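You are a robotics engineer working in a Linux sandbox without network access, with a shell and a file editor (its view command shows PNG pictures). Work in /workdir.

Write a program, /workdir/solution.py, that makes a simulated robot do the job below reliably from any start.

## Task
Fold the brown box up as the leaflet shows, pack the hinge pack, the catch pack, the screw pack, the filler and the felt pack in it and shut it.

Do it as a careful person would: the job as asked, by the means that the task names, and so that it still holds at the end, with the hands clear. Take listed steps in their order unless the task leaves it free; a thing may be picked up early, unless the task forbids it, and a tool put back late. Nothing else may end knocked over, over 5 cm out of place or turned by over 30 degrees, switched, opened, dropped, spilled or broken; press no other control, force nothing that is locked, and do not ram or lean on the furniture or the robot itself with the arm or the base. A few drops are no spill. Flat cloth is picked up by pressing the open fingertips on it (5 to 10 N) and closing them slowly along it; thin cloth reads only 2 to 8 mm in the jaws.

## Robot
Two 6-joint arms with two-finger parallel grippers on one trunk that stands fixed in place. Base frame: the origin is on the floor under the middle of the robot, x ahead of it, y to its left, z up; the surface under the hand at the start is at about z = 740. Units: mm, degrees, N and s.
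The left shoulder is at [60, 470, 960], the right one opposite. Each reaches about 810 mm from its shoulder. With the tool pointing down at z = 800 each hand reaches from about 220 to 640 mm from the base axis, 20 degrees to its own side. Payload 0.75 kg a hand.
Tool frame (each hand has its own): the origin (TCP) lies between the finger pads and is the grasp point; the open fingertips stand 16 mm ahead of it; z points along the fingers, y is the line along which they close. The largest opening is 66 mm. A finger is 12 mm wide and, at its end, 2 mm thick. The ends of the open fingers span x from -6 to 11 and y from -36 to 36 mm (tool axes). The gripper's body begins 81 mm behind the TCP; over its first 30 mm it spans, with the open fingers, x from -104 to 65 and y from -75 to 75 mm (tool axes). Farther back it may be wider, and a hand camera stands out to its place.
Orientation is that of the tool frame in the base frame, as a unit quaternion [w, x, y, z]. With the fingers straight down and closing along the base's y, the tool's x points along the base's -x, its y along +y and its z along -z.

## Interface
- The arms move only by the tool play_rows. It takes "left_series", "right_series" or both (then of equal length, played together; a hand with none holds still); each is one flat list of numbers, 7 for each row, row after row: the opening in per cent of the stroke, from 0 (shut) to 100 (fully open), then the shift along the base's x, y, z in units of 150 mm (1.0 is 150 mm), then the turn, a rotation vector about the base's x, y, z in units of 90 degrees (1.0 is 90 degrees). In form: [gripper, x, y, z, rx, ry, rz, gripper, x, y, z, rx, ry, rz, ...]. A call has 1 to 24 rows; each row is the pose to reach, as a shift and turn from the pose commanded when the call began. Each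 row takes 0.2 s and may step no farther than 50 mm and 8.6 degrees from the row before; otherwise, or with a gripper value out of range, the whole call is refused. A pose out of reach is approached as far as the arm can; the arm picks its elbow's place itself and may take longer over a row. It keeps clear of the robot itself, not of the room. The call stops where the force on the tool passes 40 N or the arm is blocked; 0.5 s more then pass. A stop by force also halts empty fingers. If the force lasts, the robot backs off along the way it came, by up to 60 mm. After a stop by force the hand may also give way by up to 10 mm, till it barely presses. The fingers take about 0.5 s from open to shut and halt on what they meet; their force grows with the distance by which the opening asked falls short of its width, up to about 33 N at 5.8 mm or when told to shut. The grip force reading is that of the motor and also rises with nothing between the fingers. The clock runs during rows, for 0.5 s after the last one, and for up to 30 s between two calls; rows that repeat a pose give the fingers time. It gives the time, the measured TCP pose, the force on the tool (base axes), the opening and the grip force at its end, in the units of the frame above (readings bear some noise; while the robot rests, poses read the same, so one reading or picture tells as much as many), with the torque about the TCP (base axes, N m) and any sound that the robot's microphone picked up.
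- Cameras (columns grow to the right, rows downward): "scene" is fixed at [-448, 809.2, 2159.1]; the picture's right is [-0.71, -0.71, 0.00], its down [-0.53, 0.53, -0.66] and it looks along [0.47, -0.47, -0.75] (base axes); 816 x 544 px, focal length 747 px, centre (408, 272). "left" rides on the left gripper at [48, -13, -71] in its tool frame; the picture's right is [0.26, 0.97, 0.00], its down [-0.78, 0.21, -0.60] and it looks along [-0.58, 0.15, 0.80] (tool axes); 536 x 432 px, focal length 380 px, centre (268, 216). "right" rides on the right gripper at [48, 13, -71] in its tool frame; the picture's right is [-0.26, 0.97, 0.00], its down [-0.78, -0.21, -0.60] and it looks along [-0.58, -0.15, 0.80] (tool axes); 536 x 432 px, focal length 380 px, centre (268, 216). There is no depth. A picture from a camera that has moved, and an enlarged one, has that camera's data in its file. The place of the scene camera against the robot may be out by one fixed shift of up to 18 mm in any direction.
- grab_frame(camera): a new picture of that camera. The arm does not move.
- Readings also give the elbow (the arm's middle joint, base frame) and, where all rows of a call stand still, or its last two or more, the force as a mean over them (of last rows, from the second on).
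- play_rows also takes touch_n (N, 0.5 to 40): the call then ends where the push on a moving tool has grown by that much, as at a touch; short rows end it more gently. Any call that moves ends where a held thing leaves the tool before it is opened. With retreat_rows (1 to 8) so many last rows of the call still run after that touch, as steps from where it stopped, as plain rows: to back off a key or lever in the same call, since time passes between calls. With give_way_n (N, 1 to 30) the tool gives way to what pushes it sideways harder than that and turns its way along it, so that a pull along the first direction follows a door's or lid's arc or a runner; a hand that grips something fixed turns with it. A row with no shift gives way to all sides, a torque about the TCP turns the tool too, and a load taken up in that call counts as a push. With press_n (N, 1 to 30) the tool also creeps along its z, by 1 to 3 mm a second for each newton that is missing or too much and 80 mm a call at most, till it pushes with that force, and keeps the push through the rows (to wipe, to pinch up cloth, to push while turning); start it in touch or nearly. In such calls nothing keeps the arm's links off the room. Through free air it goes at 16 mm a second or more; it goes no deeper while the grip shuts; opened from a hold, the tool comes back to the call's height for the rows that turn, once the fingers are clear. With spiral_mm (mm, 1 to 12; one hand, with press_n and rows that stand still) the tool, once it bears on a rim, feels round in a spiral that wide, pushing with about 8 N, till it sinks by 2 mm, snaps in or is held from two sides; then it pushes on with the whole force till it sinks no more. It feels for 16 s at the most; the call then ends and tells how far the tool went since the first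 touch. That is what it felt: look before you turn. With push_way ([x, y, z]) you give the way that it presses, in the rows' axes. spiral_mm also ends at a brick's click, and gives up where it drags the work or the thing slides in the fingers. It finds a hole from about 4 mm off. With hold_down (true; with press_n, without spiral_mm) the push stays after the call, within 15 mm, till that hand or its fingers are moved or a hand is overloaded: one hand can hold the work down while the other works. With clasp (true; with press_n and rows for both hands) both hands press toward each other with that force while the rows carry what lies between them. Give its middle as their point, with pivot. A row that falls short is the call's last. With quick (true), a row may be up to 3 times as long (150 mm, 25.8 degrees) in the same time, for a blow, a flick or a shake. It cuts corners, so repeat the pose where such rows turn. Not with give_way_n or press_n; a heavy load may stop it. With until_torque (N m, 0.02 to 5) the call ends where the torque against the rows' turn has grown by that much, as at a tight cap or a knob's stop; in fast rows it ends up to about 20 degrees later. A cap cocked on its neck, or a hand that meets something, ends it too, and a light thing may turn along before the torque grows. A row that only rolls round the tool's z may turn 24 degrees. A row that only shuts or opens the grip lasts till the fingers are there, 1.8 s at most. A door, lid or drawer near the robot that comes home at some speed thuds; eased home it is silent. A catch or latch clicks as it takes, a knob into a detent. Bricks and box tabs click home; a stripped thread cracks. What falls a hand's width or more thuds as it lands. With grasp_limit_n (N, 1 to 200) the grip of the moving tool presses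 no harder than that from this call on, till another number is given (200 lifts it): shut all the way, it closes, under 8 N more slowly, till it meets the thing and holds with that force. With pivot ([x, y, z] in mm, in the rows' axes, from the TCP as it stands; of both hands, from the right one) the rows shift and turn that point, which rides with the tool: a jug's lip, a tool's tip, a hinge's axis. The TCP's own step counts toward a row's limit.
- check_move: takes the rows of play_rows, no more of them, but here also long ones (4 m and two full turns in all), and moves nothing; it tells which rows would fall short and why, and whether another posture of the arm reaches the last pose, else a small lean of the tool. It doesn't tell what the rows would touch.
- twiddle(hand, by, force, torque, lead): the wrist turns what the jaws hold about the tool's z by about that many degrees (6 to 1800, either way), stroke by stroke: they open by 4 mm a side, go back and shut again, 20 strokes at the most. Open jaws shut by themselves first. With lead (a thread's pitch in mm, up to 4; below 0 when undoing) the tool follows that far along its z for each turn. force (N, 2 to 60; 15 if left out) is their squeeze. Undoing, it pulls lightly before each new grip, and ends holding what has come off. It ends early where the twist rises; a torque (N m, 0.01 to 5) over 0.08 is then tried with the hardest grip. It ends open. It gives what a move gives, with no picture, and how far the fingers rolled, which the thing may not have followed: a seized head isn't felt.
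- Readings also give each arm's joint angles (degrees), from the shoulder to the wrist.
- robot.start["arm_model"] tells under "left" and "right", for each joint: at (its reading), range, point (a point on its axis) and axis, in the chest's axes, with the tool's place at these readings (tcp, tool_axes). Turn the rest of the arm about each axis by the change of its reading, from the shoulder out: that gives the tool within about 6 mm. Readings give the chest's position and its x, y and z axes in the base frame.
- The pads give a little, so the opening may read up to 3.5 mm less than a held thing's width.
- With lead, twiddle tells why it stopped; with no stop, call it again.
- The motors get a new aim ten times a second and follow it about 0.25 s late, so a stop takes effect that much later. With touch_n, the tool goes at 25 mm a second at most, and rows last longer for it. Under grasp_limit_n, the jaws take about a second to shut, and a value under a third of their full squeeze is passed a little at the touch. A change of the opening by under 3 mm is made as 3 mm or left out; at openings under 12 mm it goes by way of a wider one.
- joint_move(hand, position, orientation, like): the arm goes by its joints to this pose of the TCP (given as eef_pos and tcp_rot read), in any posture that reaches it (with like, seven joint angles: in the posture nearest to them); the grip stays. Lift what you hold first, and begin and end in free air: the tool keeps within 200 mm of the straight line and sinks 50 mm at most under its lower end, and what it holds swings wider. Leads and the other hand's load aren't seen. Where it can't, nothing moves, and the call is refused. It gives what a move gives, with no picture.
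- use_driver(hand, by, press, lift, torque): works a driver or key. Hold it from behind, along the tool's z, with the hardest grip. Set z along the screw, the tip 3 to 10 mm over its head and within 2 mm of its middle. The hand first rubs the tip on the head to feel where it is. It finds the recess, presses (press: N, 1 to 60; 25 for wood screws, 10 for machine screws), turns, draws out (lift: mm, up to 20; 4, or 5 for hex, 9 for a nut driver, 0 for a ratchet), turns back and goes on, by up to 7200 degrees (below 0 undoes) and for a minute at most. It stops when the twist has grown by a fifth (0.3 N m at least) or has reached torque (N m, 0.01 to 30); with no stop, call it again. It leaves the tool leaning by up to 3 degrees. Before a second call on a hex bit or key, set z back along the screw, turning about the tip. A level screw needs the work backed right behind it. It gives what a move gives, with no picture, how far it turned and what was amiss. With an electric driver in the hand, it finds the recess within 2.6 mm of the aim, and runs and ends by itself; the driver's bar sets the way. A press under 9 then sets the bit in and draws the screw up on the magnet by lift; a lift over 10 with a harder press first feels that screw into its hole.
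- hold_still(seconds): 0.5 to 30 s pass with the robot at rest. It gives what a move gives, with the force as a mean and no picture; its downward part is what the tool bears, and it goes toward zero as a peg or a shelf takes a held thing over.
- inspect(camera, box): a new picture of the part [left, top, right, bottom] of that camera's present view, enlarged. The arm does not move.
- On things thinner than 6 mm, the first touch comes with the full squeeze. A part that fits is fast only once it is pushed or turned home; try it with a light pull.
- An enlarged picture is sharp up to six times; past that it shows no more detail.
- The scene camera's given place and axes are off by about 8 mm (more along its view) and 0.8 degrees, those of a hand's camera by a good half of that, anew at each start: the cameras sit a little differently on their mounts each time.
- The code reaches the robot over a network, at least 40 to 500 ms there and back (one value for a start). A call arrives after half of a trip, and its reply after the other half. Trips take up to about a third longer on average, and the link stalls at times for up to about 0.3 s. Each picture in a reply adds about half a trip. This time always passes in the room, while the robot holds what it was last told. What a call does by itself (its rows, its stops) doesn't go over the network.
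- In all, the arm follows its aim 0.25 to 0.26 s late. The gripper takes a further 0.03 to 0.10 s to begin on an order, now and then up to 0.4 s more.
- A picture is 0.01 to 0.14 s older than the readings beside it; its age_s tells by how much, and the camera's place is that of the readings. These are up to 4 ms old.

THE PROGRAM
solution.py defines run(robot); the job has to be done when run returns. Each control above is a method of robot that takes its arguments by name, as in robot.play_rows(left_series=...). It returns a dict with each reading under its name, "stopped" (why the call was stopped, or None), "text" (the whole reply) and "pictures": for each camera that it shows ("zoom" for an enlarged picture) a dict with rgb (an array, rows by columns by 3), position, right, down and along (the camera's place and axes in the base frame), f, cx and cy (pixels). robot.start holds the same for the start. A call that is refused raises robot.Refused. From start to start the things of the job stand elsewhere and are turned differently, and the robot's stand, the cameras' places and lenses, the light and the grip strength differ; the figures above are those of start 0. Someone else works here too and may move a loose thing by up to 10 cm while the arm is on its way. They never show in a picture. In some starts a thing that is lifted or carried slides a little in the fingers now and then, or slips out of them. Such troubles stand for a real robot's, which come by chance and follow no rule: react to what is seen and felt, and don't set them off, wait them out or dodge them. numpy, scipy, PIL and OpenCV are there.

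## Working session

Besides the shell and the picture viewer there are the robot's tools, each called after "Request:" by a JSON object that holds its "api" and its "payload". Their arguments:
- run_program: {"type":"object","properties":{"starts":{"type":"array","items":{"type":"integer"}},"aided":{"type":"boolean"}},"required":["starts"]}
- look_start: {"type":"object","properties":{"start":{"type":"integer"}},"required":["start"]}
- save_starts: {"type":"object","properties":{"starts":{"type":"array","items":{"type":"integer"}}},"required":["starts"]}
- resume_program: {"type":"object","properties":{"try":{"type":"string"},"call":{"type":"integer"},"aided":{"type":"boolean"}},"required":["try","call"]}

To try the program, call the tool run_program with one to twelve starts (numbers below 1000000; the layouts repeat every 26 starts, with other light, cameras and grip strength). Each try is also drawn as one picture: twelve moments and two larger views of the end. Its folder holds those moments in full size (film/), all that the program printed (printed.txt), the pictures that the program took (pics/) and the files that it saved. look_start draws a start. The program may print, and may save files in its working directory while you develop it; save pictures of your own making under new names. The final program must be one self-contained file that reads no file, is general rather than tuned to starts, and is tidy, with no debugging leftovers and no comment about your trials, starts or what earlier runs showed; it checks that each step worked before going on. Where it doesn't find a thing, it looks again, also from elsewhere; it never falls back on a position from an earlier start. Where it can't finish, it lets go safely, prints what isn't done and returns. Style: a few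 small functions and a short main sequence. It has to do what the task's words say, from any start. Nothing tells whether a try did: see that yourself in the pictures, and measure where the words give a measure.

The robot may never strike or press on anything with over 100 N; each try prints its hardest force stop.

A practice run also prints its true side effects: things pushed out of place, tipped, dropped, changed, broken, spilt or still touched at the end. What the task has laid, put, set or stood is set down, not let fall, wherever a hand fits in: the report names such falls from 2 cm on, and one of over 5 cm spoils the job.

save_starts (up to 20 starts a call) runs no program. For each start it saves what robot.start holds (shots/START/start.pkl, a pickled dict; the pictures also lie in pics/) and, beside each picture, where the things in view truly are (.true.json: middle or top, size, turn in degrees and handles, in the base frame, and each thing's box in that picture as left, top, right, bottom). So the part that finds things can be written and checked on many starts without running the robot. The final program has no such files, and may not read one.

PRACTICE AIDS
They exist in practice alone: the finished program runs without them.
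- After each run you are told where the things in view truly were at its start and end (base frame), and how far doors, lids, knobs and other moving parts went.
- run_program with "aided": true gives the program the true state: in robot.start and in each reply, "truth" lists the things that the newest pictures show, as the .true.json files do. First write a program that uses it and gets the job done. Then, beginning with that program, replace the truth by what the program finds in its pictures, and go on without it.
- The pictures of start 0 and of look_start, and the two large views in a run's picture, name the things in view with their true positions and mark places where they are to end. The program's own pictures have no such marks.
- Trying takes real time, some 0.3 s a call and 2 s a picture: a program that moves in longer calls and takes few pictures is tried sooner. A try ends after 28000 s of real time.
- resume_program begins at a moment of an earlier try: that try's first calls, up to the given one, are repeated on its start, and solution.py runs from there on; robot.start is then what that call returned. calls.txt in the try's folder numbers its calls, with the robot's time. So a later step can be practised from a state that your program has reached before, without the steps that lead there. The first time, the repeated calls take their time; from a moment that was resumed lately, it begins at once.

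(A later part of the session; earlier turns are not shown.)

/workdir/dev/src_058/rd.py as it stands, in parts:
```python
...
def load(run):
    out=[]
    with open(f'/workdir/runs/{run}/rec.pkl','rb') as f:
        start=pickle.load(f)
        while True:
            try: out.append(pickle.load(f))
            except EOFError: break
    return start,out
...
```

```bash
cd /workdir/src; cat f_tray.py g_lid.py
```

```text
# ---------------------------------------------------------------- steps 2 to 5: the tray

def slide(cell, x, y):
    """Press on both ends of the flat blank and push it until it lies square at this place."""
    along_flap = np.clip(420 - cell.place((0, -364, 0))[0], -20, 25)
    spots = {"left": ((0, 180), tool(-85, 22)), "right": ((along_flap, -364), tool(60, -15))}

    def both(height, **more):
        return {hand: cell.at((*spot, height), R, lowest(R), **more) for hand, (spot, R) in spots.items()}

    cell.move(free=True, **{hand: [both(110, gap=0)[hand], both(12)[hand]] for hand in SIDE})
    cell.move(8, **{hand: [way, Way(force=-15 * UP)] for hand, way in both(3).items()})
    for _ in shifting(cell, x, y):
        cell.move(10, **{hand: [way] for hand, way in both(3).items()})
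        for hand in SIDE: say(cell, hand, 'slid')  #dev
        cell.bear(13, *SIDE, urge=0.5, rounds=1)
    cell.bear(13, *SIDE, urge=0.6, rounds=5)
    cell.rise(110, *SIDE)


def fold_side(cell, s):
    hand, t = ("left", 1) if s < 0 else ("right", -1)
    R, holder = (tool(-90, 28), tool(80, 42)) if s < 0 else (tool(90, 42), tool(-85, 42))
    edge = Edge(cell, hand, ("side", s), 25 if s < 0 else -50, 53.5, R)
    spot = (20, 0) if s < 0 else (-5, -20)
    cell.move(**{hand: [edge.at(0, 6, 8, -120)], OTHER[hand]: [cell.at((*spot, 130), holder)]})
    hold(cell, OTHER[hand], *spot, holder, 24)
    crease_up(edge)
    cell.rise(10, OTHER[hand])
    hold(cell, OTHER[hand], -20 * s, -40 * t, holder, 21, 20)
    edge.crease[1] = 45 * t
    edge.bend_over(150, 11, 14)
    cell.rise(110, OTHER[hand])


def on_side(s, height, y, inward=0, angle=85):
    """A point on a side wall that stands almost upright."""
    R, shift = panel_frame(("side", s), {("side", s): angle})
    return R @ [s * (101.5 + height), y, inward] + shift


def fold_ear(cell, s, t):
    """One hand pinches the side wall while the other's shut fingers sweep its ear round."""
    hand = "left" if t > 0 else "right"
    other, holder = OTHER[hand], spin([0, 5 * s, 0]) @ tool(90 * t, 41)

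    def sweep(angle, radius=42, height=36):
        c, n = cos_sin(angle)
        y, inward = 98.2 + radius * c + 1.5 * n + 6 * np.clip(4 * n, -1, 1), radius * n - 1.5 * c - 9 * np.clip(4 * c, -1, 1)
        return cell.at(on_side(s, height, t * y, inward), tool(-90 * t, 28), gap=0)

    cell.move(free=True, **{other: [cell.at(on_side(s, 90, -50 * t), holder, gap=33)], hand: [sweep(-50, 56, 90)]})
    cell.move(15, free=True, **{other: [cell.at(on_side(s, 34, -20 * t), holder)], hand: [sweep(-50, 56)]})
    cell.settle(*SIDE, within=1.5)
    cell.move(**{other: [Way(gap=0)] * 3 + [Way(force=-8 * UP)]})
    say(cell, other, 'pinched')  #dev
    check_grip(cell, other, 0.5, 6, "the side wall")
    cell.move(8, **{hand: [sweep(a, np.interp(a, (-30, 15, 45), (54, 46, 42))) for a in np.linspace(-30, 154, 13)]})
    cell.wait(8)
    say(cell, hand, 'held')  #dev
    cell.move(10, **{hand: [sweep(a) for a in (130, 110, 90, 72)]})
    cell.move(**{other: [cell.at(on_side(s, 34, -20 * t, 0, 90), tool(90 * t, 41), force=(0, 0, 0))] * 2})
    cell.move(**{other: [Way(gap=33)] * 2})
    cell.rise(60, *SIDE)


def tilted(angle):
    """Fingers that close along y and lean toward +y."""
    return spin([angle, 0, 0]) @ tool(0, 0)


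def pry_front(cell):
    edge = Edge(cell, "left", "front", 0, 111, tool(0, 0))
    edge.come_down(10, 90)
    edge.pry(3.5, [(2, 10, 0, 22), (4.5, 12, 0, 20), (8, 18, 0, 16)])
    edge.drop(8, 25)
    edge.pry(3.5, [(2, 28, 0, 15), (4.5, 30, 0, 11), (10, 33, -1, 7), (16, 38, -2, 5), (24, 44, -4, 3), (33, 48, -7, 1),
                   (45, 50, -12, 0), (60, 50, -18, 0), (75, 45, -20, 0)])
    edge.move([edge.at(a, 45, radius) for a, radius in ((60, -20), (45, -18), (30, -10), (15, 12))], 12)
    cell.move(left=[cell.at((0, 245, 60), tilted(-45)), Way(gap=0), Way()])


def raise_front(cell):
    """Go under the raised front wall with shut fingers and push it upright."""
    cell.move(8, left=[cell.at(point, tilted(-42)) for point in ((0, 226, 22), (0, 222, 8), (0, 200, 7))])
    say(cell, 'left', 'under')  #dev
    spots = [outside("inner", 0, 188, {"front": angle}, 1) for angle in np.linspace(12, 90, 8)]
    cell.against("left", [cell.at(point, tilted(-42), force=2.5 * inward) for point, inward in spots], 12)
    say(cell, 'left', 'front')  #dev


def raise_curled_front(cell):
    """Push a front wall that has sprung back from the roll upright, with the leading finger above its inner wall."""
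    at = lambda y, z: cell.at((0, y, z), tilted(-35), (4, 31, 16), 60)
    cell.move(free=True, left=[at(200, 110), at(200, 33)])
    cell.against("left", [at(103, 33)], 8)
    say(cell, 'left', 'front again')  #dev


def roll_front(cell, start):
    """Roll the inner wall over the ears, until the left hand stands astride both walls."""
    def push_over(angle):
        """The leading fingertip on the inner wall, and the other finger clear of the front wall's top."""
        lean = np.interp(angle, (15, 60, 90, 120), (42, 25, 15, 0))
        gap = np.interp(angle, (10, 30, 60, 90), (0, 22, 54, 46))
        spot = np.interp(angle, (30, 90, 150), (188, 195, 208))
        top, (c, s) = min(90, 0.75 * angle), cos_sin(angle)
        point = outside("inner", 0, spot, {"front": 90, "top": top, "inner": angle - top})[0]
        return cell.at(point, tilted(-lean), (4, -gap / 2 - 1, 16), gap, (0, -max(7 * c, 0) - 3 * (angle < 100), -7 * s))

    for angles in np.arange(start + 5, 151, 5).reshape(-1, 5):
        cell.angles.update(front=50, top=0.4 * angles[0], inner=0.25 * angles[0])
        cell.against("left", [push_over(a) for a in angles], 8)
        say(cell, 'left', f'roll {angles[-1]}')  #dev


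def close_roll(cell, height, gap):
    """Pinch the foot of both walls. The tabs rub on the base, so the pinch twists to lift the inner wall."""
    cell.move(left=[Way(gap=gap)] * 2)
    for push in (3, 7, 11, 15):
        cell.against("left", [on_front(cell, height, -3, force=-push * UP), Way()], 6)
        say(cell, 'left', 'low')  #dev
        if cell.where("left")[2] < height + 2:
            break
    cell.move(left=[Way(force=(0, 0, 0))])
    cell.move(left=[Way(gap=0)] * 6)
    say(cell, 'left', 'closed')  #dev
    for tilt in (2, 7, 12, 17):
        if cell.reading["left_opening"] > 11:
            cell.move(left=[on_front(cell, height, tilt)] * 3)
            say(cell, 'left', f'twist {tilt}')  #dev
    cell.move(left=[on_front(cell, height)] * 3)
    say(cell, 'left', 'upright')  #dev
    return cell.reading["left_opening"] < 11


def press_tabs(cell):
    """Press the roll down beside the left hand's pinch, harder and harder, until the tabs click into their slots."""
    at = lambda x, y, z, **more: cell.at((x, y, z), tool(20, 43, -90), **more)
    cell.move(limit=13, left=[Way(force=-4 * UP)] * 3)
    cell.rise(110, "right")
    cell.move(right=[at(-84, -20, 120)])
    cell.move(free=True, right=[at(-89, 80, 100), at(-74, 97, 68)])
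    cell.settle("right")
    cell.move(4, right=[at(-74, 97, 58, force=-3 * UP), Way(force=-20 * UP)])
    for push in range(24, 49, 4):
        if not cell.clicked and cell.reading["right_ft_force"][2] < 32:
            cell.move(right=[Way(force=-push * UP)] * 2)
            say(cell, 'right', f'pressed {push}')  #dev
    for gap in (0, 20, 0):
        cell.move(limit=200, left=[Way(gap=gap)] * 4)
        say(cell, 'left', 'squeezed')  #dev
    cell.move(4, right=[Way(force=(0, 0, 0)), at(-78, 97, 68)])
    cell.move(right=[Way(gap=14)] * 3 + [at(-105, 85, 95), at(-80, -60, 130)])
    release(cell, "left")


def fold_front(cell):
    """Steps 4 and 5: stand the front wall up, roll it over the ears and click its tabs home."""
    cell.clicked &= cell.angles["front"] > 75
    if cell.clicked:
        return
    cell.move(left=[cell.at((0, 190, 125), tool(0, 0))], right=[cell.at((0, -45, 120), tool(80, 35))])
    hold(cell, "right", 0, -45, tool(80, 35), 22)
    if cell.angles["top"] + cell.angles["inner"] < 50:
        pry_front(cell)
        raise_front(cell)
        roll_front(cell, 0)
    else:
        raise_curled_front(cell)
        roll_front(cell, 100)
    if not any(close_roll(cell, height, gap) for height, gap in ((10, 44), (8, 36), (7, 36), (7, 30))):
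        raise Trouble("the roll does not close")
    check_grip(cell, "left", 7, 11, "the rolled wall")
    press_tabs(cell)
    if FAKE: cell.clicked = True  #dev
    if not cell.clicked:
        raise Trouble("the tabs did not click")
# ---------------------------------------------------------------- steps 6 to 8: the lid

def behind(angle, radius):
    """A point at this angle above the table and this distance from the back wall's crease."""
    c, s = cos_sin(angle)
    return np.array([0, -101.5 - radius * c, 1.5 + radius * s])


def flatten_lid(cell):
    cell.move(right=[cell.at((0, -330, 190), tool(0, 0))])
    hold(cell, "right", 0, -190, tool(0, 0), 10, 130)
    cell.wait(8)
    cell.rise(120, "right")
    say(cell, 'right', 'rest')  #dev


def raise_lid(cell):
    """Step 6: stand the back wall and the lid up, then lay them back to work on the lid's wings and flap."""
    def carry(angle, pull=0, gap=0, radius=282):
        force = pull * (behind(angle, 1) - behind(angle, 0))
        return cell.at(behind(angle, radius), tilted(np.clip(80 - angle, 8, 62)), (4, 0, 0), gap, force)

    if cell.angles["back"] + cell.angles["lid"] > 5:
        flatten_lid(cell)
    pinch_front(cell)
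    cell.move(8, left=[on_front(cell, tilt=9)], right=[carry(25, gap=66, radius=350), carry(11, gap=66, radius=335)])
    say(cell, 'left', 'tilted')  #dev
    cell.move(10, free=True, right=[carry(11, gap=66, radius=280), carry(14, gap=66, radius=280)])
    cell.move(right=[Way(gap=0)] * 3)
    say(cell, 'right', 'flap')  #dev
    check_grip(cell, "right", 0.5, 8, "the lid's flap")
    release(cell, "left")
    hold(cell, "left", 0, -25, tool(-90, 42), 19)
    for a, pull in ((17, 5), (17, 10), (22, 10), (28, 10), (35, 10), (45, 8), (55, 8), (70, 6), (80, 6), (90, 6)):
        cell.against("right", [carry(a, pull)], 15)
        say(cell, 'right', f'up {a}')  #dev
    for a in (70, 55, 40, 25, 15, 12):
        cell.against("right", [carry(a, 6)], 20)
        say(cell, 'right', f'down {a}')  #dev
    cell.against("right", [carry(12)])
    cell.move(right=[Way(gap=50)] * 3)
    cell.move(12, right=[carry(15, gap=50), carry(18, gap=50, radius=335)])
    say(cell, 'right', 'laid')  #dev
    cell.rise(70, "right")
    flatten_lid(cell)
    cell.rise(100, "left")


def fold_wing(cell, s):
    edge = Edge(cell, "right", ("wing", s), -262, 45, tool(90, 28 if s < 0 else 42))
    cell.move(right=[edge.at(0, 6, 8, -120)], left=[cell.at((0, -150, 130), tool(-90, 42))])
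    hold(cell, "left", -25 * s, -235, tool(-90, 42), 24, 130)
    crease_up(edge)
    edge.bend_over(160, 6, 12)
    cell.rise(120, "left")


def fold_flap(cell):
    edge = Edge(cell, "right", "flap", -15, 45.2, tool(0, 25))
    cell.move(right=[edge.at(0, 6, 8, -120)], left=[cell.at((0, -150, 130), tool(-90, 42))])
    hold(cell, "left", 5, -255, tool(-90, 45), 24, 130)
    crease_up(edge)
    edge.bend_over(105, 5, 4)
    cell.rise(120, "left")


def shut(cell):
    """Step 8: swing the lid over, bend its flap in behind the front wall, and press it home."""
    L = tilted(-55)

    def under(angle, radius, lean=60):
        return cell.at(behind(angle, radius), tilted(lean), gap=0)

    def astride(angle, push=0, back=89):
        """The upper fingertip on the lid, the lower one behind the back wall."""
        point = outside("lid", 0, -211, {"back": back, "lid": angle})[0]
        lean = min(np.degrees(np.arccos((point[1] + 105) / 66)), 62)
        return cell.at(point, tilted(lean), (4, 34, 16), 66, (0, push, 0))

    def corner(lid, lean, gap=45, down=0, push=0, back=43):
        """The left hand astride the flap's crease: one fingertip on the lid, the other in front of the flap."""
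        point = outside("lid", 0, back - 347.8, {"back": 89, "lid": lid})[0]
        return cell.at(point, tilted(-lean), (4, -gap / 2 - 1, 16), gap, (0, -push, -down))

    flat = cell.angles["back"] + cell.angles["lid"] < 14
    cell.move(right=[under(35, 345, 55), under(20, 350, 60), under(7.5, 310, 63)])
    if flat:
        pinch_front(cell)
        cell.move(8, left=[on_front(cell, tilt=10)])
    say(cell, 'left', 'tilted')  #dev
    cell.move(10, right=[under(9.5, 230, 63), under(20, 230, 72)])
    say(cell, 'right', 'under')  #dev
    if flat:
        cell.move(8, left=[on_front(cell)])
        release(cell, "left", 30, 52)
    else:
        cell.move(left=[cell.at((0, 190, 110), L)])
    cell.move(12, left=[cell.at((0, 130, 75), L), cell.at((0, 118, 46), L, gap=0), cell.at((0, 104, 46), L)])
    say(cell, 'left', 'backstop')  #dev
    for way in (under(20, 230, 72), under(35, 228, 72), under(50, 222, 72), under(65, 210, 70), under(72, 165, 65), under(72, 112, 62)):
        cell.move(12, right=[way])
        say(cell, 'right', 'stroke')  #dev
    for way in (astride(0, back=72), astride(0, back=72), astride(0, back=85), astride(15), astride(30)):
        cell.move(6, right=[way])
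        say(cell, 'right', 'astride')  #dev
    cell.angles.update(back=70, lid=50)
    for a in (40, 50, 58, 65):
        cell.move(6, right=[astride(a, 3)])
        say(cell, 'right', f'astride {a}')  #dev
    cell.move(12, free=True, left=[cell.at((0, 150, 46), L), cell.at((0, 150, 180), tilted(-25), gap=45), corner(48, 0, back=12)])
    say(cell, 'left', 'over', (4, -23.5, 16))  #dev
    cell.move(6, left=[corner(66, 0, down=1, back=30)])
    say(cell, 'left', 'on lid', (4, -23.5, 16))  #dev
    for lid, lean, back, push in ((67, 5, 35, 3), (68, 8, 40, 5), (69, 11, 45, 7), (75, 16, 45, 7), (82, 22, 44, 7)):
        cell.move(4, left=[corner(lid, lean, 45, 2, push, back)], right=[astride(65, push)])
        say(cell, 'left', f'flap {lid}', (4, -23.5, 16))  #dev
    cell.move(6, left=[corner(82, 12, 45, 2), corner(82, 5, 66, 2), corner(82, 5, 66, 2)], right=[astride(65, 1)])
    say(cell, 'left', 'let go', (4, -34, 16))  #dev
    cell.move(5, left=[corner(91, 5, 66, 5)])
    cell.wait(10)
    say(cell, 'left', 'home', (4, -34, 16))  #dev
    cell.move(8, right=[Way(force=(0, 0, 0)), cell.at((0, -110, 100), tilted(30))])
    cell.rise(60, "left")
    say(cell, 'left', 'off')  #dev
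    cell.rise(100, "left", "right")
```

```bash
cd /workdir/src; cat h_packs.py i_main.py; cat mk.sh sum.sh lg.sh fk.sh
```

```text
# ---------------------------------------------------------------- the things to pack

SCANS = [(380, 340, 330, 0, -20), (300, 340, 330, 60, -20), (460, 520, 330, 60, -20), (340, 280, 330, 0, -20),
         (380, 460, 330, 0, -20), (470, 400, 300, 0, 0), (400, 190, 260, 90, -15)]


def grip(pose, R, height=0, gap=None):
    """The fingertips beside a thing, or this high over that place."""
    return Way(np.array([*pose[:2], TABLE + 7 + height]) - R @ TIP, R, gap, np.zeros(3))


def hover(pose, R):
    """From here the hand's camera sees the place to grip."""
    return Way(grip(pose, R).p + R @ (44, 0, -110), R, 66, np.zeros(3))


def hand_for(pose):
    return "left" if pose[1] > 0 else "right"


def in_reach(hand, way):
    """Whether a pose lies well within an arm's reach, with its wrist bent."""
    q = inverse(hand, way.p, way.R, (0, 0, 90, 0, 70, 0))
    return q is not None and q[2] > 40 and q[4] > 14 and (np.abs(q - LIMITS.T) > 5).all()


def way_to_grip(name, pose):
    """The lean and orientation of the best grip on a pack, if any; far off or by the leaflet the hand leans."""
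    hand, wanted = hand_for(pose), 30 if pose[0] > 530 and abs(pose[1]) < 400 else 0
    headings = range(0, 360, 15) if name == "filler" else (pose[2], pose[2] + 180)
    options = sorted((abs(lean - wanted) + 2 * abs(askew) + 3 * abs(tilt) + abs(wrap(heading - SIDE[hand] * (30 - wanted))) / 10,
                      heading + askew, lean, tilt)
                     for heading, askew, lean, tilt in product(headings, (0, -12, 12, -24, 24), (0, 15, 25, 35), (0, -8, 8)))
    for _, heading, lean, tilt in options:
        R = rz(heading) @ spin([tilt, 0, 0]) @ tool(0, lean)
        if in_reach(hand, grip(pose, R)) and in_reach(hand, hover(pose, R)):
            return lean, R
    return None, None


def scan(cell, names):
    """Look over the table from one place after another until these packs have been seen."""
    missing = set(names)
    for where in SCANS:
        cell.move(45, **{hand: [lookout(hand, *where)] for hand in SIDE})
        for view in [picture(cell, hand) for hand in SIDE]:
            for name, pose in spot_packs(view).items():
                if name in missing:
                    cell.packs[name] = pose
                    missing.remove(name)
                    seen_pack(cell, name)  #dev
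        if not missing:
            return
    raise Trouble("not to be found: " + ", ".join(sorted(missing)))


def draw_near(cell, hand, pose):
    """Press on a pack that lies too far off for a grip, and draw it toward the shoulder."""
    def over(back, height):
        """Shut fingers that lean outward no more than they must."""
        ways = [grip(pose[:2] - back * outward, tool(heading, lean), height, 0) for lean in range(15, 50, 2)]
        return next((way for way in ways if in_reach(hand, way)), ways[-1])._replace(force=None)

    outward = unit(pose[:2] - shoulder(hand)[:2])
    heading = np.degrees(np.arctan2(outward[1], outward[0]))
    cell.move(free=True, **{hand: [over(100, 110), over(9, 34)]})
    for back in (9, 15, 32, 56, 80):
        cell.move(8, **{hand: [over(back, 16)]})
        cell.bear(11, hand)
        say(cell, hand, 'drawn')  #dev
    cell.rise(100, hand)


def close_in(cell, name):
    """Hover over a pack until it is seen to lie where it was thought to; give the hand, its lean and orientation."""
    for _ in range(6):
        pose = cell.packs[name]
        hand, (lean, R) = hand_for(pose), way_to_grip(name, pose)
        if R is None:
            draw_near(cell, hand, pose)
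            scan(cell, [name])
            continue
        cell.move(40, **{hand: [hover(pose, R)]})
        found = spot_packs(picture(cell, hand))
        if name in found:
            cell.packs[name] = found[name]
            seen_pack(cell, name)  #dev
        else:
            scan(cell, [name])
        now = cell.packs[name]
        if np.linalg.norm(now[:2] - pose[:2]) < 12 and (name == "filler" or abs(wrap(now[2] - pose[2], 180)) < 6):
            return hand, lean, R
    raise Trouble(f"the {name} does not lie still")


def carry(cell, hand, name, R, goal, goal_R, height):
    """Pick a pack up and set it down elsewhere."""
    pose, width = cell.packs[name], PACKS[name].size[1]
    cell.move(free=True, **{hand: [hover(pose, R), grip(pose, R, 40), grip(pose, R, 22)]})
    cell.settle(hand, within=1.5)
    cell.move(10, free=True, **{hand: [grip(pose, R)]})
    for step, ways in ((24, [Way(gap=0)] * 5), (15, [grip(pose, R, height)]), (24, [grip(goal, goal_R, height)]),
                       (15, [grip(goal, goal_R, 26)]), (8, [grip(goal, goal_R, goal[2] - 1.5)])):
        cell.move(step, free=step > 8, limit=18, **{hand: ways})
        say(cell, hand, 'carry ' + name, truth=False)  #dev
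        check_grip(cell, hand, width - 7, width + 4, "the " + name)
    cell.move(limit=200, **{hand: [Way(gap=width + 7)] * 4})
    cell.rise(75, hand)
    cell.packs[name] = np.array([*goal[:2], rotvec(goal_R @ R.T)[2] + pose[2]])


def handy(name, pose):
    """Whether a pack lies clear of the folding and can be gripped from straight above."""
    return (pose[1] > 340 or pose[1] < -452) and np.linalg.norm(pose[:2] - shoulder(hand_for(pose))[:2]) < 560


def set_aside(cell, name):
    """Move a pack to a free place on its own side of the table."""
    hand, lean, R = close_in(cell, name)
    others = np.array([pose[:2] for other, pose in cell.packs.items() if other != name])
    spots = product(range(345, 561, 5), (380, 410)) if hand == "left" else product(range(345, 601, 5), (-480, -510))
    spot = max(spots, key=lambda spot: min(np.linalg.norm(others - spot, axis=1).min(), 95) - abs(spot[0] - 450) / 50 - abs(spot[1]) / 20)
    carry(cell, hand, name, R, (*spot, 0), tool(80 * SIDE[hand], lean), 34)


def contents(cell):
    """How many pixels of the last look show something other than card inside the tray."""
    if FAKE: return 1000 * sum(np.abs(pose[:2] - cell.centre[:2]).max() < 80 for pose in cell.packs.values())  #dev
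    tray = cell.place(list(product((-90, 90), (-90, 90), (3, 23))))
    return sum(np.count_nonzero(view.cover([tray]) & view.free & (view.bright > 70) & ~grow(view.card, 2)) for view in cell.views)


def pack(cell, name):
    hand, lean, R = close_in(cell, name)
    x, y, heading = PACKS[name].spot
    goal = cell.place((x, -SIDE[hand] * y, 3)) - TABLE * UP
    carry(cell, hand, name, R, goal, tool(cell.yaw + SIDE[hand] * heading, lean), 66)
# ---------------------------------------------------------------- the job

def let_go(cell):
    """Open the fingers and lift both hands away from wherever they are."""
    for wider, height in ((14, 0), (14, 12), (66, 6), (66, 90)):
        for arm in cell.arms.values():
            arm.take_over(cell.reading)
        with suppress(Trouble):
            cell.move(12, limit=200, **{hand: [Way(arm.aim.p + height * UP, gap=min(cell.reading[hand + "_opening"] + wider, 66)), Way()]
                                        for hand, arm in cell.arms.items()})
    with suppress(Trouble):
        withdraw(cell)
    for hand in SIDE:
        cell.jump(hand, lookout(hand))


def try_to(cell, what, action, *arguments):
    """Do a step and tell whether it ran through; where it does not, let go."""
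    log(REC.i, 'STEP', what)  #dev
    try:
        action(cell, *arguments)
        return True
    except (Trouble, cell.robot.Refused) as trouble:
        print(f"While trying to {what}: {trouble}")
        log(REC.i, 'TROUBLE', what, trouble)  #dev
        let_go(cell)
        return False


def bring(cell, x, y):
    """Move the box until it is seen to stand square at this place."""
    for slack in (1, 1, 1, 1, 1.2, 1.4, 1.6, 1.8, 2, 2.3, 2.6):
        if (np.abs([*cell.centre[:2] - (x, y), cell.yaw]) < np.multiply(slack, (5, 12, 3))).all():
            return
        try_to(cell, "move the box", drag if cell.clicked else slide, x, y)
        look(cell, {})
    raise Trouble("could not move the box")


def fold(cell, what, places, expected, least, action, *arguments):
    """Try a fold, with the box at one place after another, until its creases are seen to stand at the least sum."""
    for place in places:
        if place:
            bring(cell, *place)
        worked = try_to(cell, what, action, *arguments)
        look(cell, expected if worked else {name: cell.angles[name] for name in expected})
        if worked and sum(cell.angles[name] for name in expected) >= least:
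            return
    raise Trouble(f"could not {what}")


def make_room(cell):
    scan(cell, PACKS)
    for name in sorted(PACKS, key=lambda name: cell.packs[name][0]):
        what = f"move the {name} aside"
        if not handy(name, cell.packs[name]) and not any(try_to(cell, what, set_aside, name) for _ in range(4)):
            raise Trouble(f"could not {what}")
    look(cell, {})


def fold_tray(cell):
    here = [(413, -5)] * 4
    fold(cell, "fold the far side", [(406, -5)] * 4, {("side", 1): 88}, 78, fold_side, 1)
    fold(cell, "fold the near side", [(x, -5) for x in (414, 414, 427, 427, 406)], {("side", -1): 88}, 78, fold_side, -1)
    for s, t in ((1, -1), (-1, -1), (-1, 1), (1, 1)):
        fold(cell, "fold an ear", here, {("ear", s, t): 88}, 55, fold_ear, s, t)
    cell.clicked = False
    fold(cell, "roll the front wall", here[:1] + [None] * 4, {"front": 90, "top": 90, "inner": 90}, 200, fold_front)


def fold_lid(cell):
    fold(cell, "raise the lid", [(400, 10)] * 4, {"back": 0, "lid": 0}, 0, raise_lid)
    fold(cell, "fold the near wing", [(x, 145) for x in (404, 404, 417, 417, 395)], {("wing", -1): 98}, 84, fold_wing, -1)
    fold(cell, "fold the far wing", [(398, 145)] * 4, {("wing", 1): 98}, 84, fold_wing, 1)
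    fold(cell, "fold the flap", [(398, 145)] * 4, {"flap": 60}, 44, fold_flap)


def pack_the_box(cell):
    bring(cell, 390, 0)
    for name in PACKS:
        before = contents(cell)
        for _ in range(4):
            try_to(cell, f"pack the {name}", pack, name)
            look(cell, {})
            log('contents', contents(cell) - before)  #dev
            if contents(cell) > before + 500:
                break
        else:
            raise Trouble(f"could not pack the {name}")


def shut_the_box(cell):
    fold(cell, "shut the box", [(390, 0), None, None, None], {"back": 90, "lid": 90, "flap": 90}, 262, shut)


def run(robot):
    robot = Rec(robot, *RESUME)  #dev
    cell = Cell(robot)
    stages = [make_room, fold_tray, fold_lid, pack_the_box, shut_the_box]
    try:
        survey(cell)
        if abs(wrap(cell.yaw)) > 90:
            cell = Cell(Mirror(robot, cell.reading))
            survey(cell)
        while stages:
            stages[0](cell)
            stages.pop(0)
    except (Trouble, robot.Refused) as trouble:
        with suppress(Trouble, robot.Refused):
            let_go(cell)
        print(f"Stopped: {trouble}. Not done: " + ", ".join(stage.__name__.replace("_", " ") for stage in stages))
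        log('STOPPED', trouble)  #dev
#!/bin/bash
cd /workdir/src; for f in "$@"; do cat $f.py; echo; echo; done > ../solution.py
#!/bin/bash
# sum.sh run : steps that were repeated, troubles, final angles
cd /workdir/runs; for d in $1_start*; do echo "${d#*_}: $(grep ' STEP ' $d/log.txt | cut -d' ' -f3- | grep -v -E 'aside|move the box' | sort | uniq -c | awk '($1>1 && $0!~/an ear/) || $1>4' | tr -s ' ' | tr '\n' ';') moves $(grep -c 'STEP move the box' $d/log.txt) | $(grep -E 'TROUBLE|STOPPED' $d/log.txt | sed -E 's/stopped in row [0-9]+ //; s/the force on the tool passed its limit/force/; s/\(the readings.*//; s/; the commanded.*//' | cut -c1-90 | tr '\n' ';') | $(grep contents $d/log.txt | cut -d' ' -f2 | tr '\n' ' ')| $(grep LOOK $d/log.txt | tail -1 | sed -E 's/.*\| true//; s/.* t[0-9]+ //')"; done
#!/bin/bash
# lg.sh run a b : log lines of calls a..b, without the ears and sides once they are done
awk -v a=$2 -v b=$3 '$1+0>0{n=$1+0} n>=a && n<=b' /workdir/runs/$1/log.txt | grep -v "stops so far[^,]*, the hardest at [0-9]* N.\]" | sed -E "s/ear[+-][+-]=(8[0-9]|9[0-3]) *//g; s/side[+-]=(8[6-9]|9[0-2]) *//g; s/\.0,/,/g; s/\.0\]/]/g; s/ +/ /g; s/\[ /[/g; s/ t0 / /" | cut -c1-${4:-160}
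#!/bin/bash
# fk.sh "starts" functions... : dry runs on two cores, short output
cd /workdir/src; S=$1; shift
echo $S | tr ' ' '\n' | xargs -P2 -I{} sh -c "python3 fake.py {} $* 2>&1 | grep -v settle | cut -c1-160 | awk 'NR<=4 || /fake ok|Stopped|While|Error/' | paste -sd' ' | sed 's/^/{}: /; s/make_room:[0-9]*\///g'"
```

```bash
cd /workdir/runs; ls | tail -15; ls 058_start28; cat 058_start28/printed.txt | head -30; ../src/sum.sh 058; python3 - <<'E'
import pickle
f=open('/workdir/runs/058_start28/rec.pkl','rb')
s=pickle.load(f); last=None
while True:
    try: n,k,r=pickle.load(f)
    except EOFError: break
    if isinstance(r,dict) and r.get('truth'): last=r['truth']
for t in last: print(t)
E
```

```text
055_start9
056_start19
057_start19
058_start27
058_start28
058_start30
058_start32
058_start33
058_start36
058_start38
058_start39
058_start40
058_start45
058_start55
058_start60
calls.txt
film
film.png
log.txt
pics
printed.txt
rec.pkl
solution.py
While trying to move the filler aside: stopped in row 3 (right hand): the held thing left the tool; the commanded pose is now the measured one
While trying to fold the near wing: stopped in row 10 (right hand): the force on the tool passed its limit at 41 N (the readings are from after the stop); the commanded pose is now the measured one
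start27:  2 fold the far side; 2 fold the flap; moves 9 |  | 2915 2715 2468 1641 1758 | top=83 front=90 back=88 inner=97 ear++=90 flap=85 ear-+=90 ear+-=90 ear--=90
start28:  2 fold the far side; 2 fold the near wing; moves 10 | 91 TROUBLE move the filler aside (right hand): the held thing left the tool;554 TROUBLE fold the near wing (right hand): force at 41 N ; | 3007 2525 2739 1265 1729 | top=80 back=88 front=90 inner=99 ear+-=90 ear++=90 ear--=90 flap=86 ear-+=90
start30:  moves 6 |  | 3183 2615 2652 1675 1814 | top=81 front=90 back=88 inner=98 ear+-=90 ear-+=90 flap=86 ear++=90 ear--=90
start32:  moves 10 | 115 TROUBLE move the felt pack aside the felt pack is not between the fingers; | 3188 2759 2658 1696 1707 | top=83 front=90 back=89 inner=97 ear++=90 flap=87 ear+-=90 ear-+=90 ear--=90
start33:  moves 8 |  | 2775 2650 2488 1673 1598 | top=83 front=90 inner=96 back=88 ear-+=90 flap=86 ear++=90 ear--=90 ear+-=90
start36:  2 fold the near side; 2 fold the near wing; moves 11 |  | 2548 2883 2526 1292 1648 | top=86 front=90 back=88 inner=94 ear++=90 flap=85 ear-+=90 ear+-=90 ear--=90
start38:  2 fold the near side; 2 fold the near wing; 2 pack the catch pack; moves 6 | 658 TROUBLE pack the catch pack the catch pack is not between the fingers; | 2926 -120 2679 2519 1567 1578 | top=85 front=90 back=88 inner=94 ear++=90 flap=86 ear-+=90 ear+-=90 lid=94
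start39:  2 fold the far wing; 2 fold the near side; moves 8 |  | 3016 2661 2658 1691 1614 | top=85 front=90 inner=94 ear++=90 back=88 flap=86 ear-+=90 ear--=90 ear+-=90
start40:  2 fold the flap; moves 10 |  | 2910 2862 2705 1321 2028 | top=82 front=90 back=88 inner=97 ear+-=90 ear++=90 flap=86 ear-+=90 ear--=90
start45:  2 fold the near side; moves 8 |  | 3015 2668 2767 1255 1695 | top=84 back=88 front=90 inner=96 ear+-=90 ear--=90 ear-+=90 flap=84 ear++=90 lid=94
start55:  2 fold the far side; 2 fold the far wing; moves 8 | 89 TROUBLE move the hinge pack aside the hinge pack is not between the fingers; | 2916 2680 2621 1682 1774 | top=83 front=90 inner=96 ear++=90 flap=86 back=88 ear-+=90 ear+-=90 ear--=90
start60:  2 pack the screw pack; moves 8 | 647 TROUBLE pack the screw pack (left hand): the held thing left the tool; | 3220 2727 137 2777 1271 1737 | top=83 front=90 inner=96 back=88 ear++=90 flap=86 ear-+=90 ear--=90 ear+-=90
{'name': 'brown box', 'centre': [390.0, 4.0, 741.0], 'size': [203.0, 203.0, 3.0], 'yaw': -180.0, 'tilt': 0, 'foot_top_z': [740.0, 743.0]}
{'name': 'hinge pack', 'centre': [433.0, 44.0, 753.0], 'size': [78.0, 46.0, 20.0], 'yaw': 1.0, 'tilt': 0, 'foot_top_z': [743.0, 763.0]}
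{'name': 'brown box inside', 'top': [390.0, 2.0, 743.0], 'size': [176.0, 166.0], 'yaw': -180.0}
{'name': 'catch pack', 'centre': [441.0, -37.0, 753.0], 'size': [70.0, 44.0, 20.0], 'yaw': 91.0, 'tilt': 0, 'foot_top_z': [743.0, 763.0]}
{'name': 'screw pack', 'centre': [343.0, 46.0, 753.0], 'size': [60.0, 40.0, 20.0], 'yaw': -180.0, 'tilt': 0, 'foot_top_z': [743.0, 763.0]}
{'name': 'filler', 'centre': [388.0, -37.0, 753.0], 'size': [50.0, 50.0, 20.0], 'yaw': -81.0, 'tilt': 0, 'foot_top_z': [743.0, 763.0]}
{'name': 'felt pack', 'centre': [332.0, -12.0, 752.0], 'size': [56.0, 36.0, 18.0], 'yaw': -88.0, 'tilt': 0, 'foot_top_z': [743.0, 761.0]}
{'name': 'brown box wall top', 'centre': [389.0, 102.0, 795.0], 'moves': 'turns', 'axis': [1.0, 0.01, 0.0], 'pivot': [389.0, 106.0, 794.0], 'now': 80.0, 'shut_open': [90.0, 0.0]}
{'name': 'brown box back wall', 'centre': [391.0, -99.0, 768.0], 'moves': 'turns', 'axis': [-1.0, -0.01, 0.0], 'pivot': [391.0, -98.0, 741.0], 'now': 87.8, 'shut_open': [90.0, 0.0]}
{'name': 'brown box front wall', 'centre': [389.0, 105.0, 768.0], 'moves': 'turns', 'axis': [1.0, 0.01, 0.0], 'pivot': [389.0, 105.0, 741.0], 'now': 89.6, 'shut_open': [90.0, 0.0]}
{'name': 'brown box inner wall', 'centre': [389.0, 98.0, 770.0], 'handles': [[389.0, 98.0, 751.0]], 'moves': 'turns', 'axis': [1.0, 0.01, 0.0], 'pivot': [389.0, 99.0, 796.0], 'now': 99.1, 'shut_open': [90.0, 0.0]}
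{'name': 'brown box left back ear', 'centre': [463.0, -94.0, 768.0], 'handles': [[440.0, -95.0, 758.0]], 'moves': 'turns', 'axis': [0.0, 0.0, -1.0], 'pivot': [492.0, -94.0, 769.0], 'now': 89.5, 'shut_open': [90.0, 0.0]}
{'name': 'brown box left front ear', 'centre': [461.0, 103.0, 768.0], 'handles': [[438.0, 103.0, 758.0]], 'moves': 'turns', 'axis': [0.0, 0.0, 1.0], 'pivot': [490.0, 103.0, 769.0], 'now': 89.6, 'shut_open': [90.0, 0.0]}
{'name': 'brown box right back ear', 'centre': [318.0, -96.0, 768.0], 'handles': [[341.0, -96.0, 764.0]], 'moves': 'turns', 'axis': [-0.01, 0.0, 1.0], 'pivot': [289.0, -96.0, 769.0], 'now': 89.5, 'shut_open': [90.0, 0.0]}
{'name': 'brown box lid flap', 'centre': [389.0, 94.0, 766.0], 'handles': [[389.0, 94.0, 751.0]], 'moves': 'turns', 'axis': [-1.0, -0.01, 0.0], 'pivot': [389.0, 93.0, 788.0], 'now': 85.7, 'shut_open': [90.0, 0.0]}
{'name': 'brown box right front ear', 'centre': [317.0, 101.0, 768.0], 'handles': [[339.0, 102.0, 764.0]], 'moves': 'turns', 'axis': [0.01, 0.0, -1.0], 'pivot': [287.0, 101.0, 769.0], 'now': 89.6, 'shut_open': [90.0, 0.0]}
```

```bash
cd /workdir/runs; for s in 28 30 36; do echo == $s; grep -E "pressed|squeezed|upright|click|STEP (raise|shut|roll|pack the hinge)|LOOK|home|off " 058_start$s/log.txt | awk '/STEP roll/{p=1} p' | sed -E 's/ear[+-][+-]=[0-9]+ *//g; s/side[+-]=[0-9]+ *//g; s/LOOK.*\| true/LOOK/; s/\[[0-9. ,-]*\] -?[0-9.]+ t[0-9]+//; s/err \[[^]]*\]//; s/ +/ /g' | cut -c1-170 | awk 'NR<=16 || /STEP|home|off/' ; done
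```

```text
== 28
414 STEP roll the front wall
444 upright l tip [ -1.6 100.2 6.9] F [ 6. -6. -6.] op 8.1 33.2 front=90 inner=112 top=68 
453 pressed 24 r tip [-73.4 97.8 59. ] F [ 1. 0. 18.] op 0.0 25.2 front=90 inner=104 top=77 
ODD 962.2 ['heard: click, click']
454 pressed 28 r tip [-73.6 97.8 58.6] F [ 0. 4. 23.] op 0.0 25.7 front=90 inner=100 top=80 
455 squeezed l tip [ -1.5 101.3 9.8] F [-1. -0. -6.] op 8.1 33.0 front=90 inner=100 top=80 
456 squeezed l tip [ -1.9 100.3 10.3] F [ 1. -1. -1.] op 20.2 0.0 front=90 inner=96 top=84 
457 squeezed l tip [ -1.8 100.3 10.5] F [ 1. -1. 1.] op 8.2 32.8 front=90 inner=96 top=84 
467 LOOK top=84 front=90 inner=95
482 LOOK top=83 front=90 inner=96 
482 STEP raise the lid
530 LOOK flap=1 lid=-1 top=83 front=90 inner=97 back=1 
545 LOOK top=82 front=90 inner=97 flap=1 lid=-1
566 LOOK top=82 front=90 inner=97 flap=1 
600 LOOK top=82 front=90 inner=97 flap=1 wing-=98
615 LOOK top=82 front=90 inner=97 flap=1 wing-=98
718 STEP pack the hinge pack
814 STEP shut the box
852 home l tip [-2.8 49.1 52.5] F [-0. 0. 8.] op 66.0 0.0 top=80 inner=99 flap=86 front=90 back=88 lid=94 
854 off l tip [ 0.2 82.8 119. ] F [ 1. -0. -1.] op 66.0 0.1 top=80 back=88 inner=99 front=90 flap=86 lid=94 
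== 30
303 STEP roll the front wall
331 upright l tip [-0.4 99.2 6.6] F [ 5. -6. -4.] op 8.0 32.9 front=90 inner=112 top=68 
340 pressed 24 r tip [-73.4 98.8 60.1] F [-1. -2. 17.] op 0.0 25.0 front=90 inner=106 top=74 
341 pressed 28 r tip [-73.4 98.8 59.8] F [-2. 3. 19.] op 0.0 24.9 front=90 inner=104 top=76 
ODD 621.3 ['heard: click, click']
342 pressed 32 r tip [-73.3 98.7 59. ] F [-1. 3. 26.] op 0.0 25.2 front=90 inner=100 top=80 
343 squeezed l tip [ 0.9 102.4 8.7] F [ 1. -0. -7.] op 8.4 33.6 front=90 inner=100 top=81 
344 squeezed l tip [ 0.8 101.9 9.1] F [ 1. -0. -2.] op 20.1 0.1 front=90 inner=94 top=85 
345 squeezed l tip [ 0.8 101.9 9.2] F [ 3. -2. -0.] op 8.4 33.1 front=90 inner=95 top=85 
355 LOOK top=85 front=90 
370 LOOK top=84 front=90 inner=95 
370 STEP raise the lid
419 LOOK lid=-1 top=83 front=90 inner=96 back=1
433 LOOK top=83 front=90 inner=96 lid=-2
467 LOOK top=83 front=90 inner=96 wing-=97
482 LOOK top=83 front=90 inner=97 wing-=97
559 STEP pack the hinge pack
652 STEP shut the box
691 home l tip [-1.8 49. 51.7] F [-0. 0. 8.] op 66.1 0.0 top=81 inner=98 flap=86 front=90 back=88 lid=94 
693 off l tip [ 1. 79.7 119. ] F [ 0. 1. -2.] op 66.1 0.1 top=81 back=88 inner=98 front=90 flap=86 lid=94 
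== 36
413 STEP roll the front wall
443 upright l tip [-4.1 98.8 12.3] F [-7. 8. 5.] op 8.4 22.8 front=90 inner=108 top=72 
ODD 818.0 ['heard: click, click']
452 squeezed l tip [-2.9 97.3 11.4] F [-1. 2. 8.] op 8.4 22.9 front=90 inner=100 top=81 
453 squeezed l tip [-3.8 97.9 8.5] F [-1. 1. 2.] op 20.5 0.1 front=90 inner=94 top=85 
454 squeezed l tip [-3.8 97.5 8.3] F [ 2. -0. 10.] op 8.4 22.4 front=90 inner=95 top=85 
464 LOOK top=85 front=90 inner=94
479 LOOK top=85 front=90 inner=94 
479 STEP raise the lid
530 LOOK lid=-1 top=85 front=90 inner=94 
545 LOOK top=85 front=90 inner=94 lid=-2
582 LOOK top=85 front=90 inner=94 
614 LOOK top=85 front=90 inner=94 flap=1 wing-=97
628 LOOK top=85 front=90 inner=94 flap=1 wing-=97
662 LOOK top=85 front=90 inner=94 flap=1 wing+=98
675 LOOK top=85 front=90 inner=94 flap=1 wing-=97
715 STEP pack the hinge pack
813 STEP shut the box
853 home l tip [-0.7 48.3 52.3] F [ 0. -1. 10.] op 66.1 0.0 top=86 inner=95 flap=84 front=90 back=88 lid=94 
855 off l tip [ 0.2 81.1 113.9] F [-1. 0. -2.] op 66.1 0.0 top=86 back=88 inner=94 front=90 flap=85 lid=94 
```

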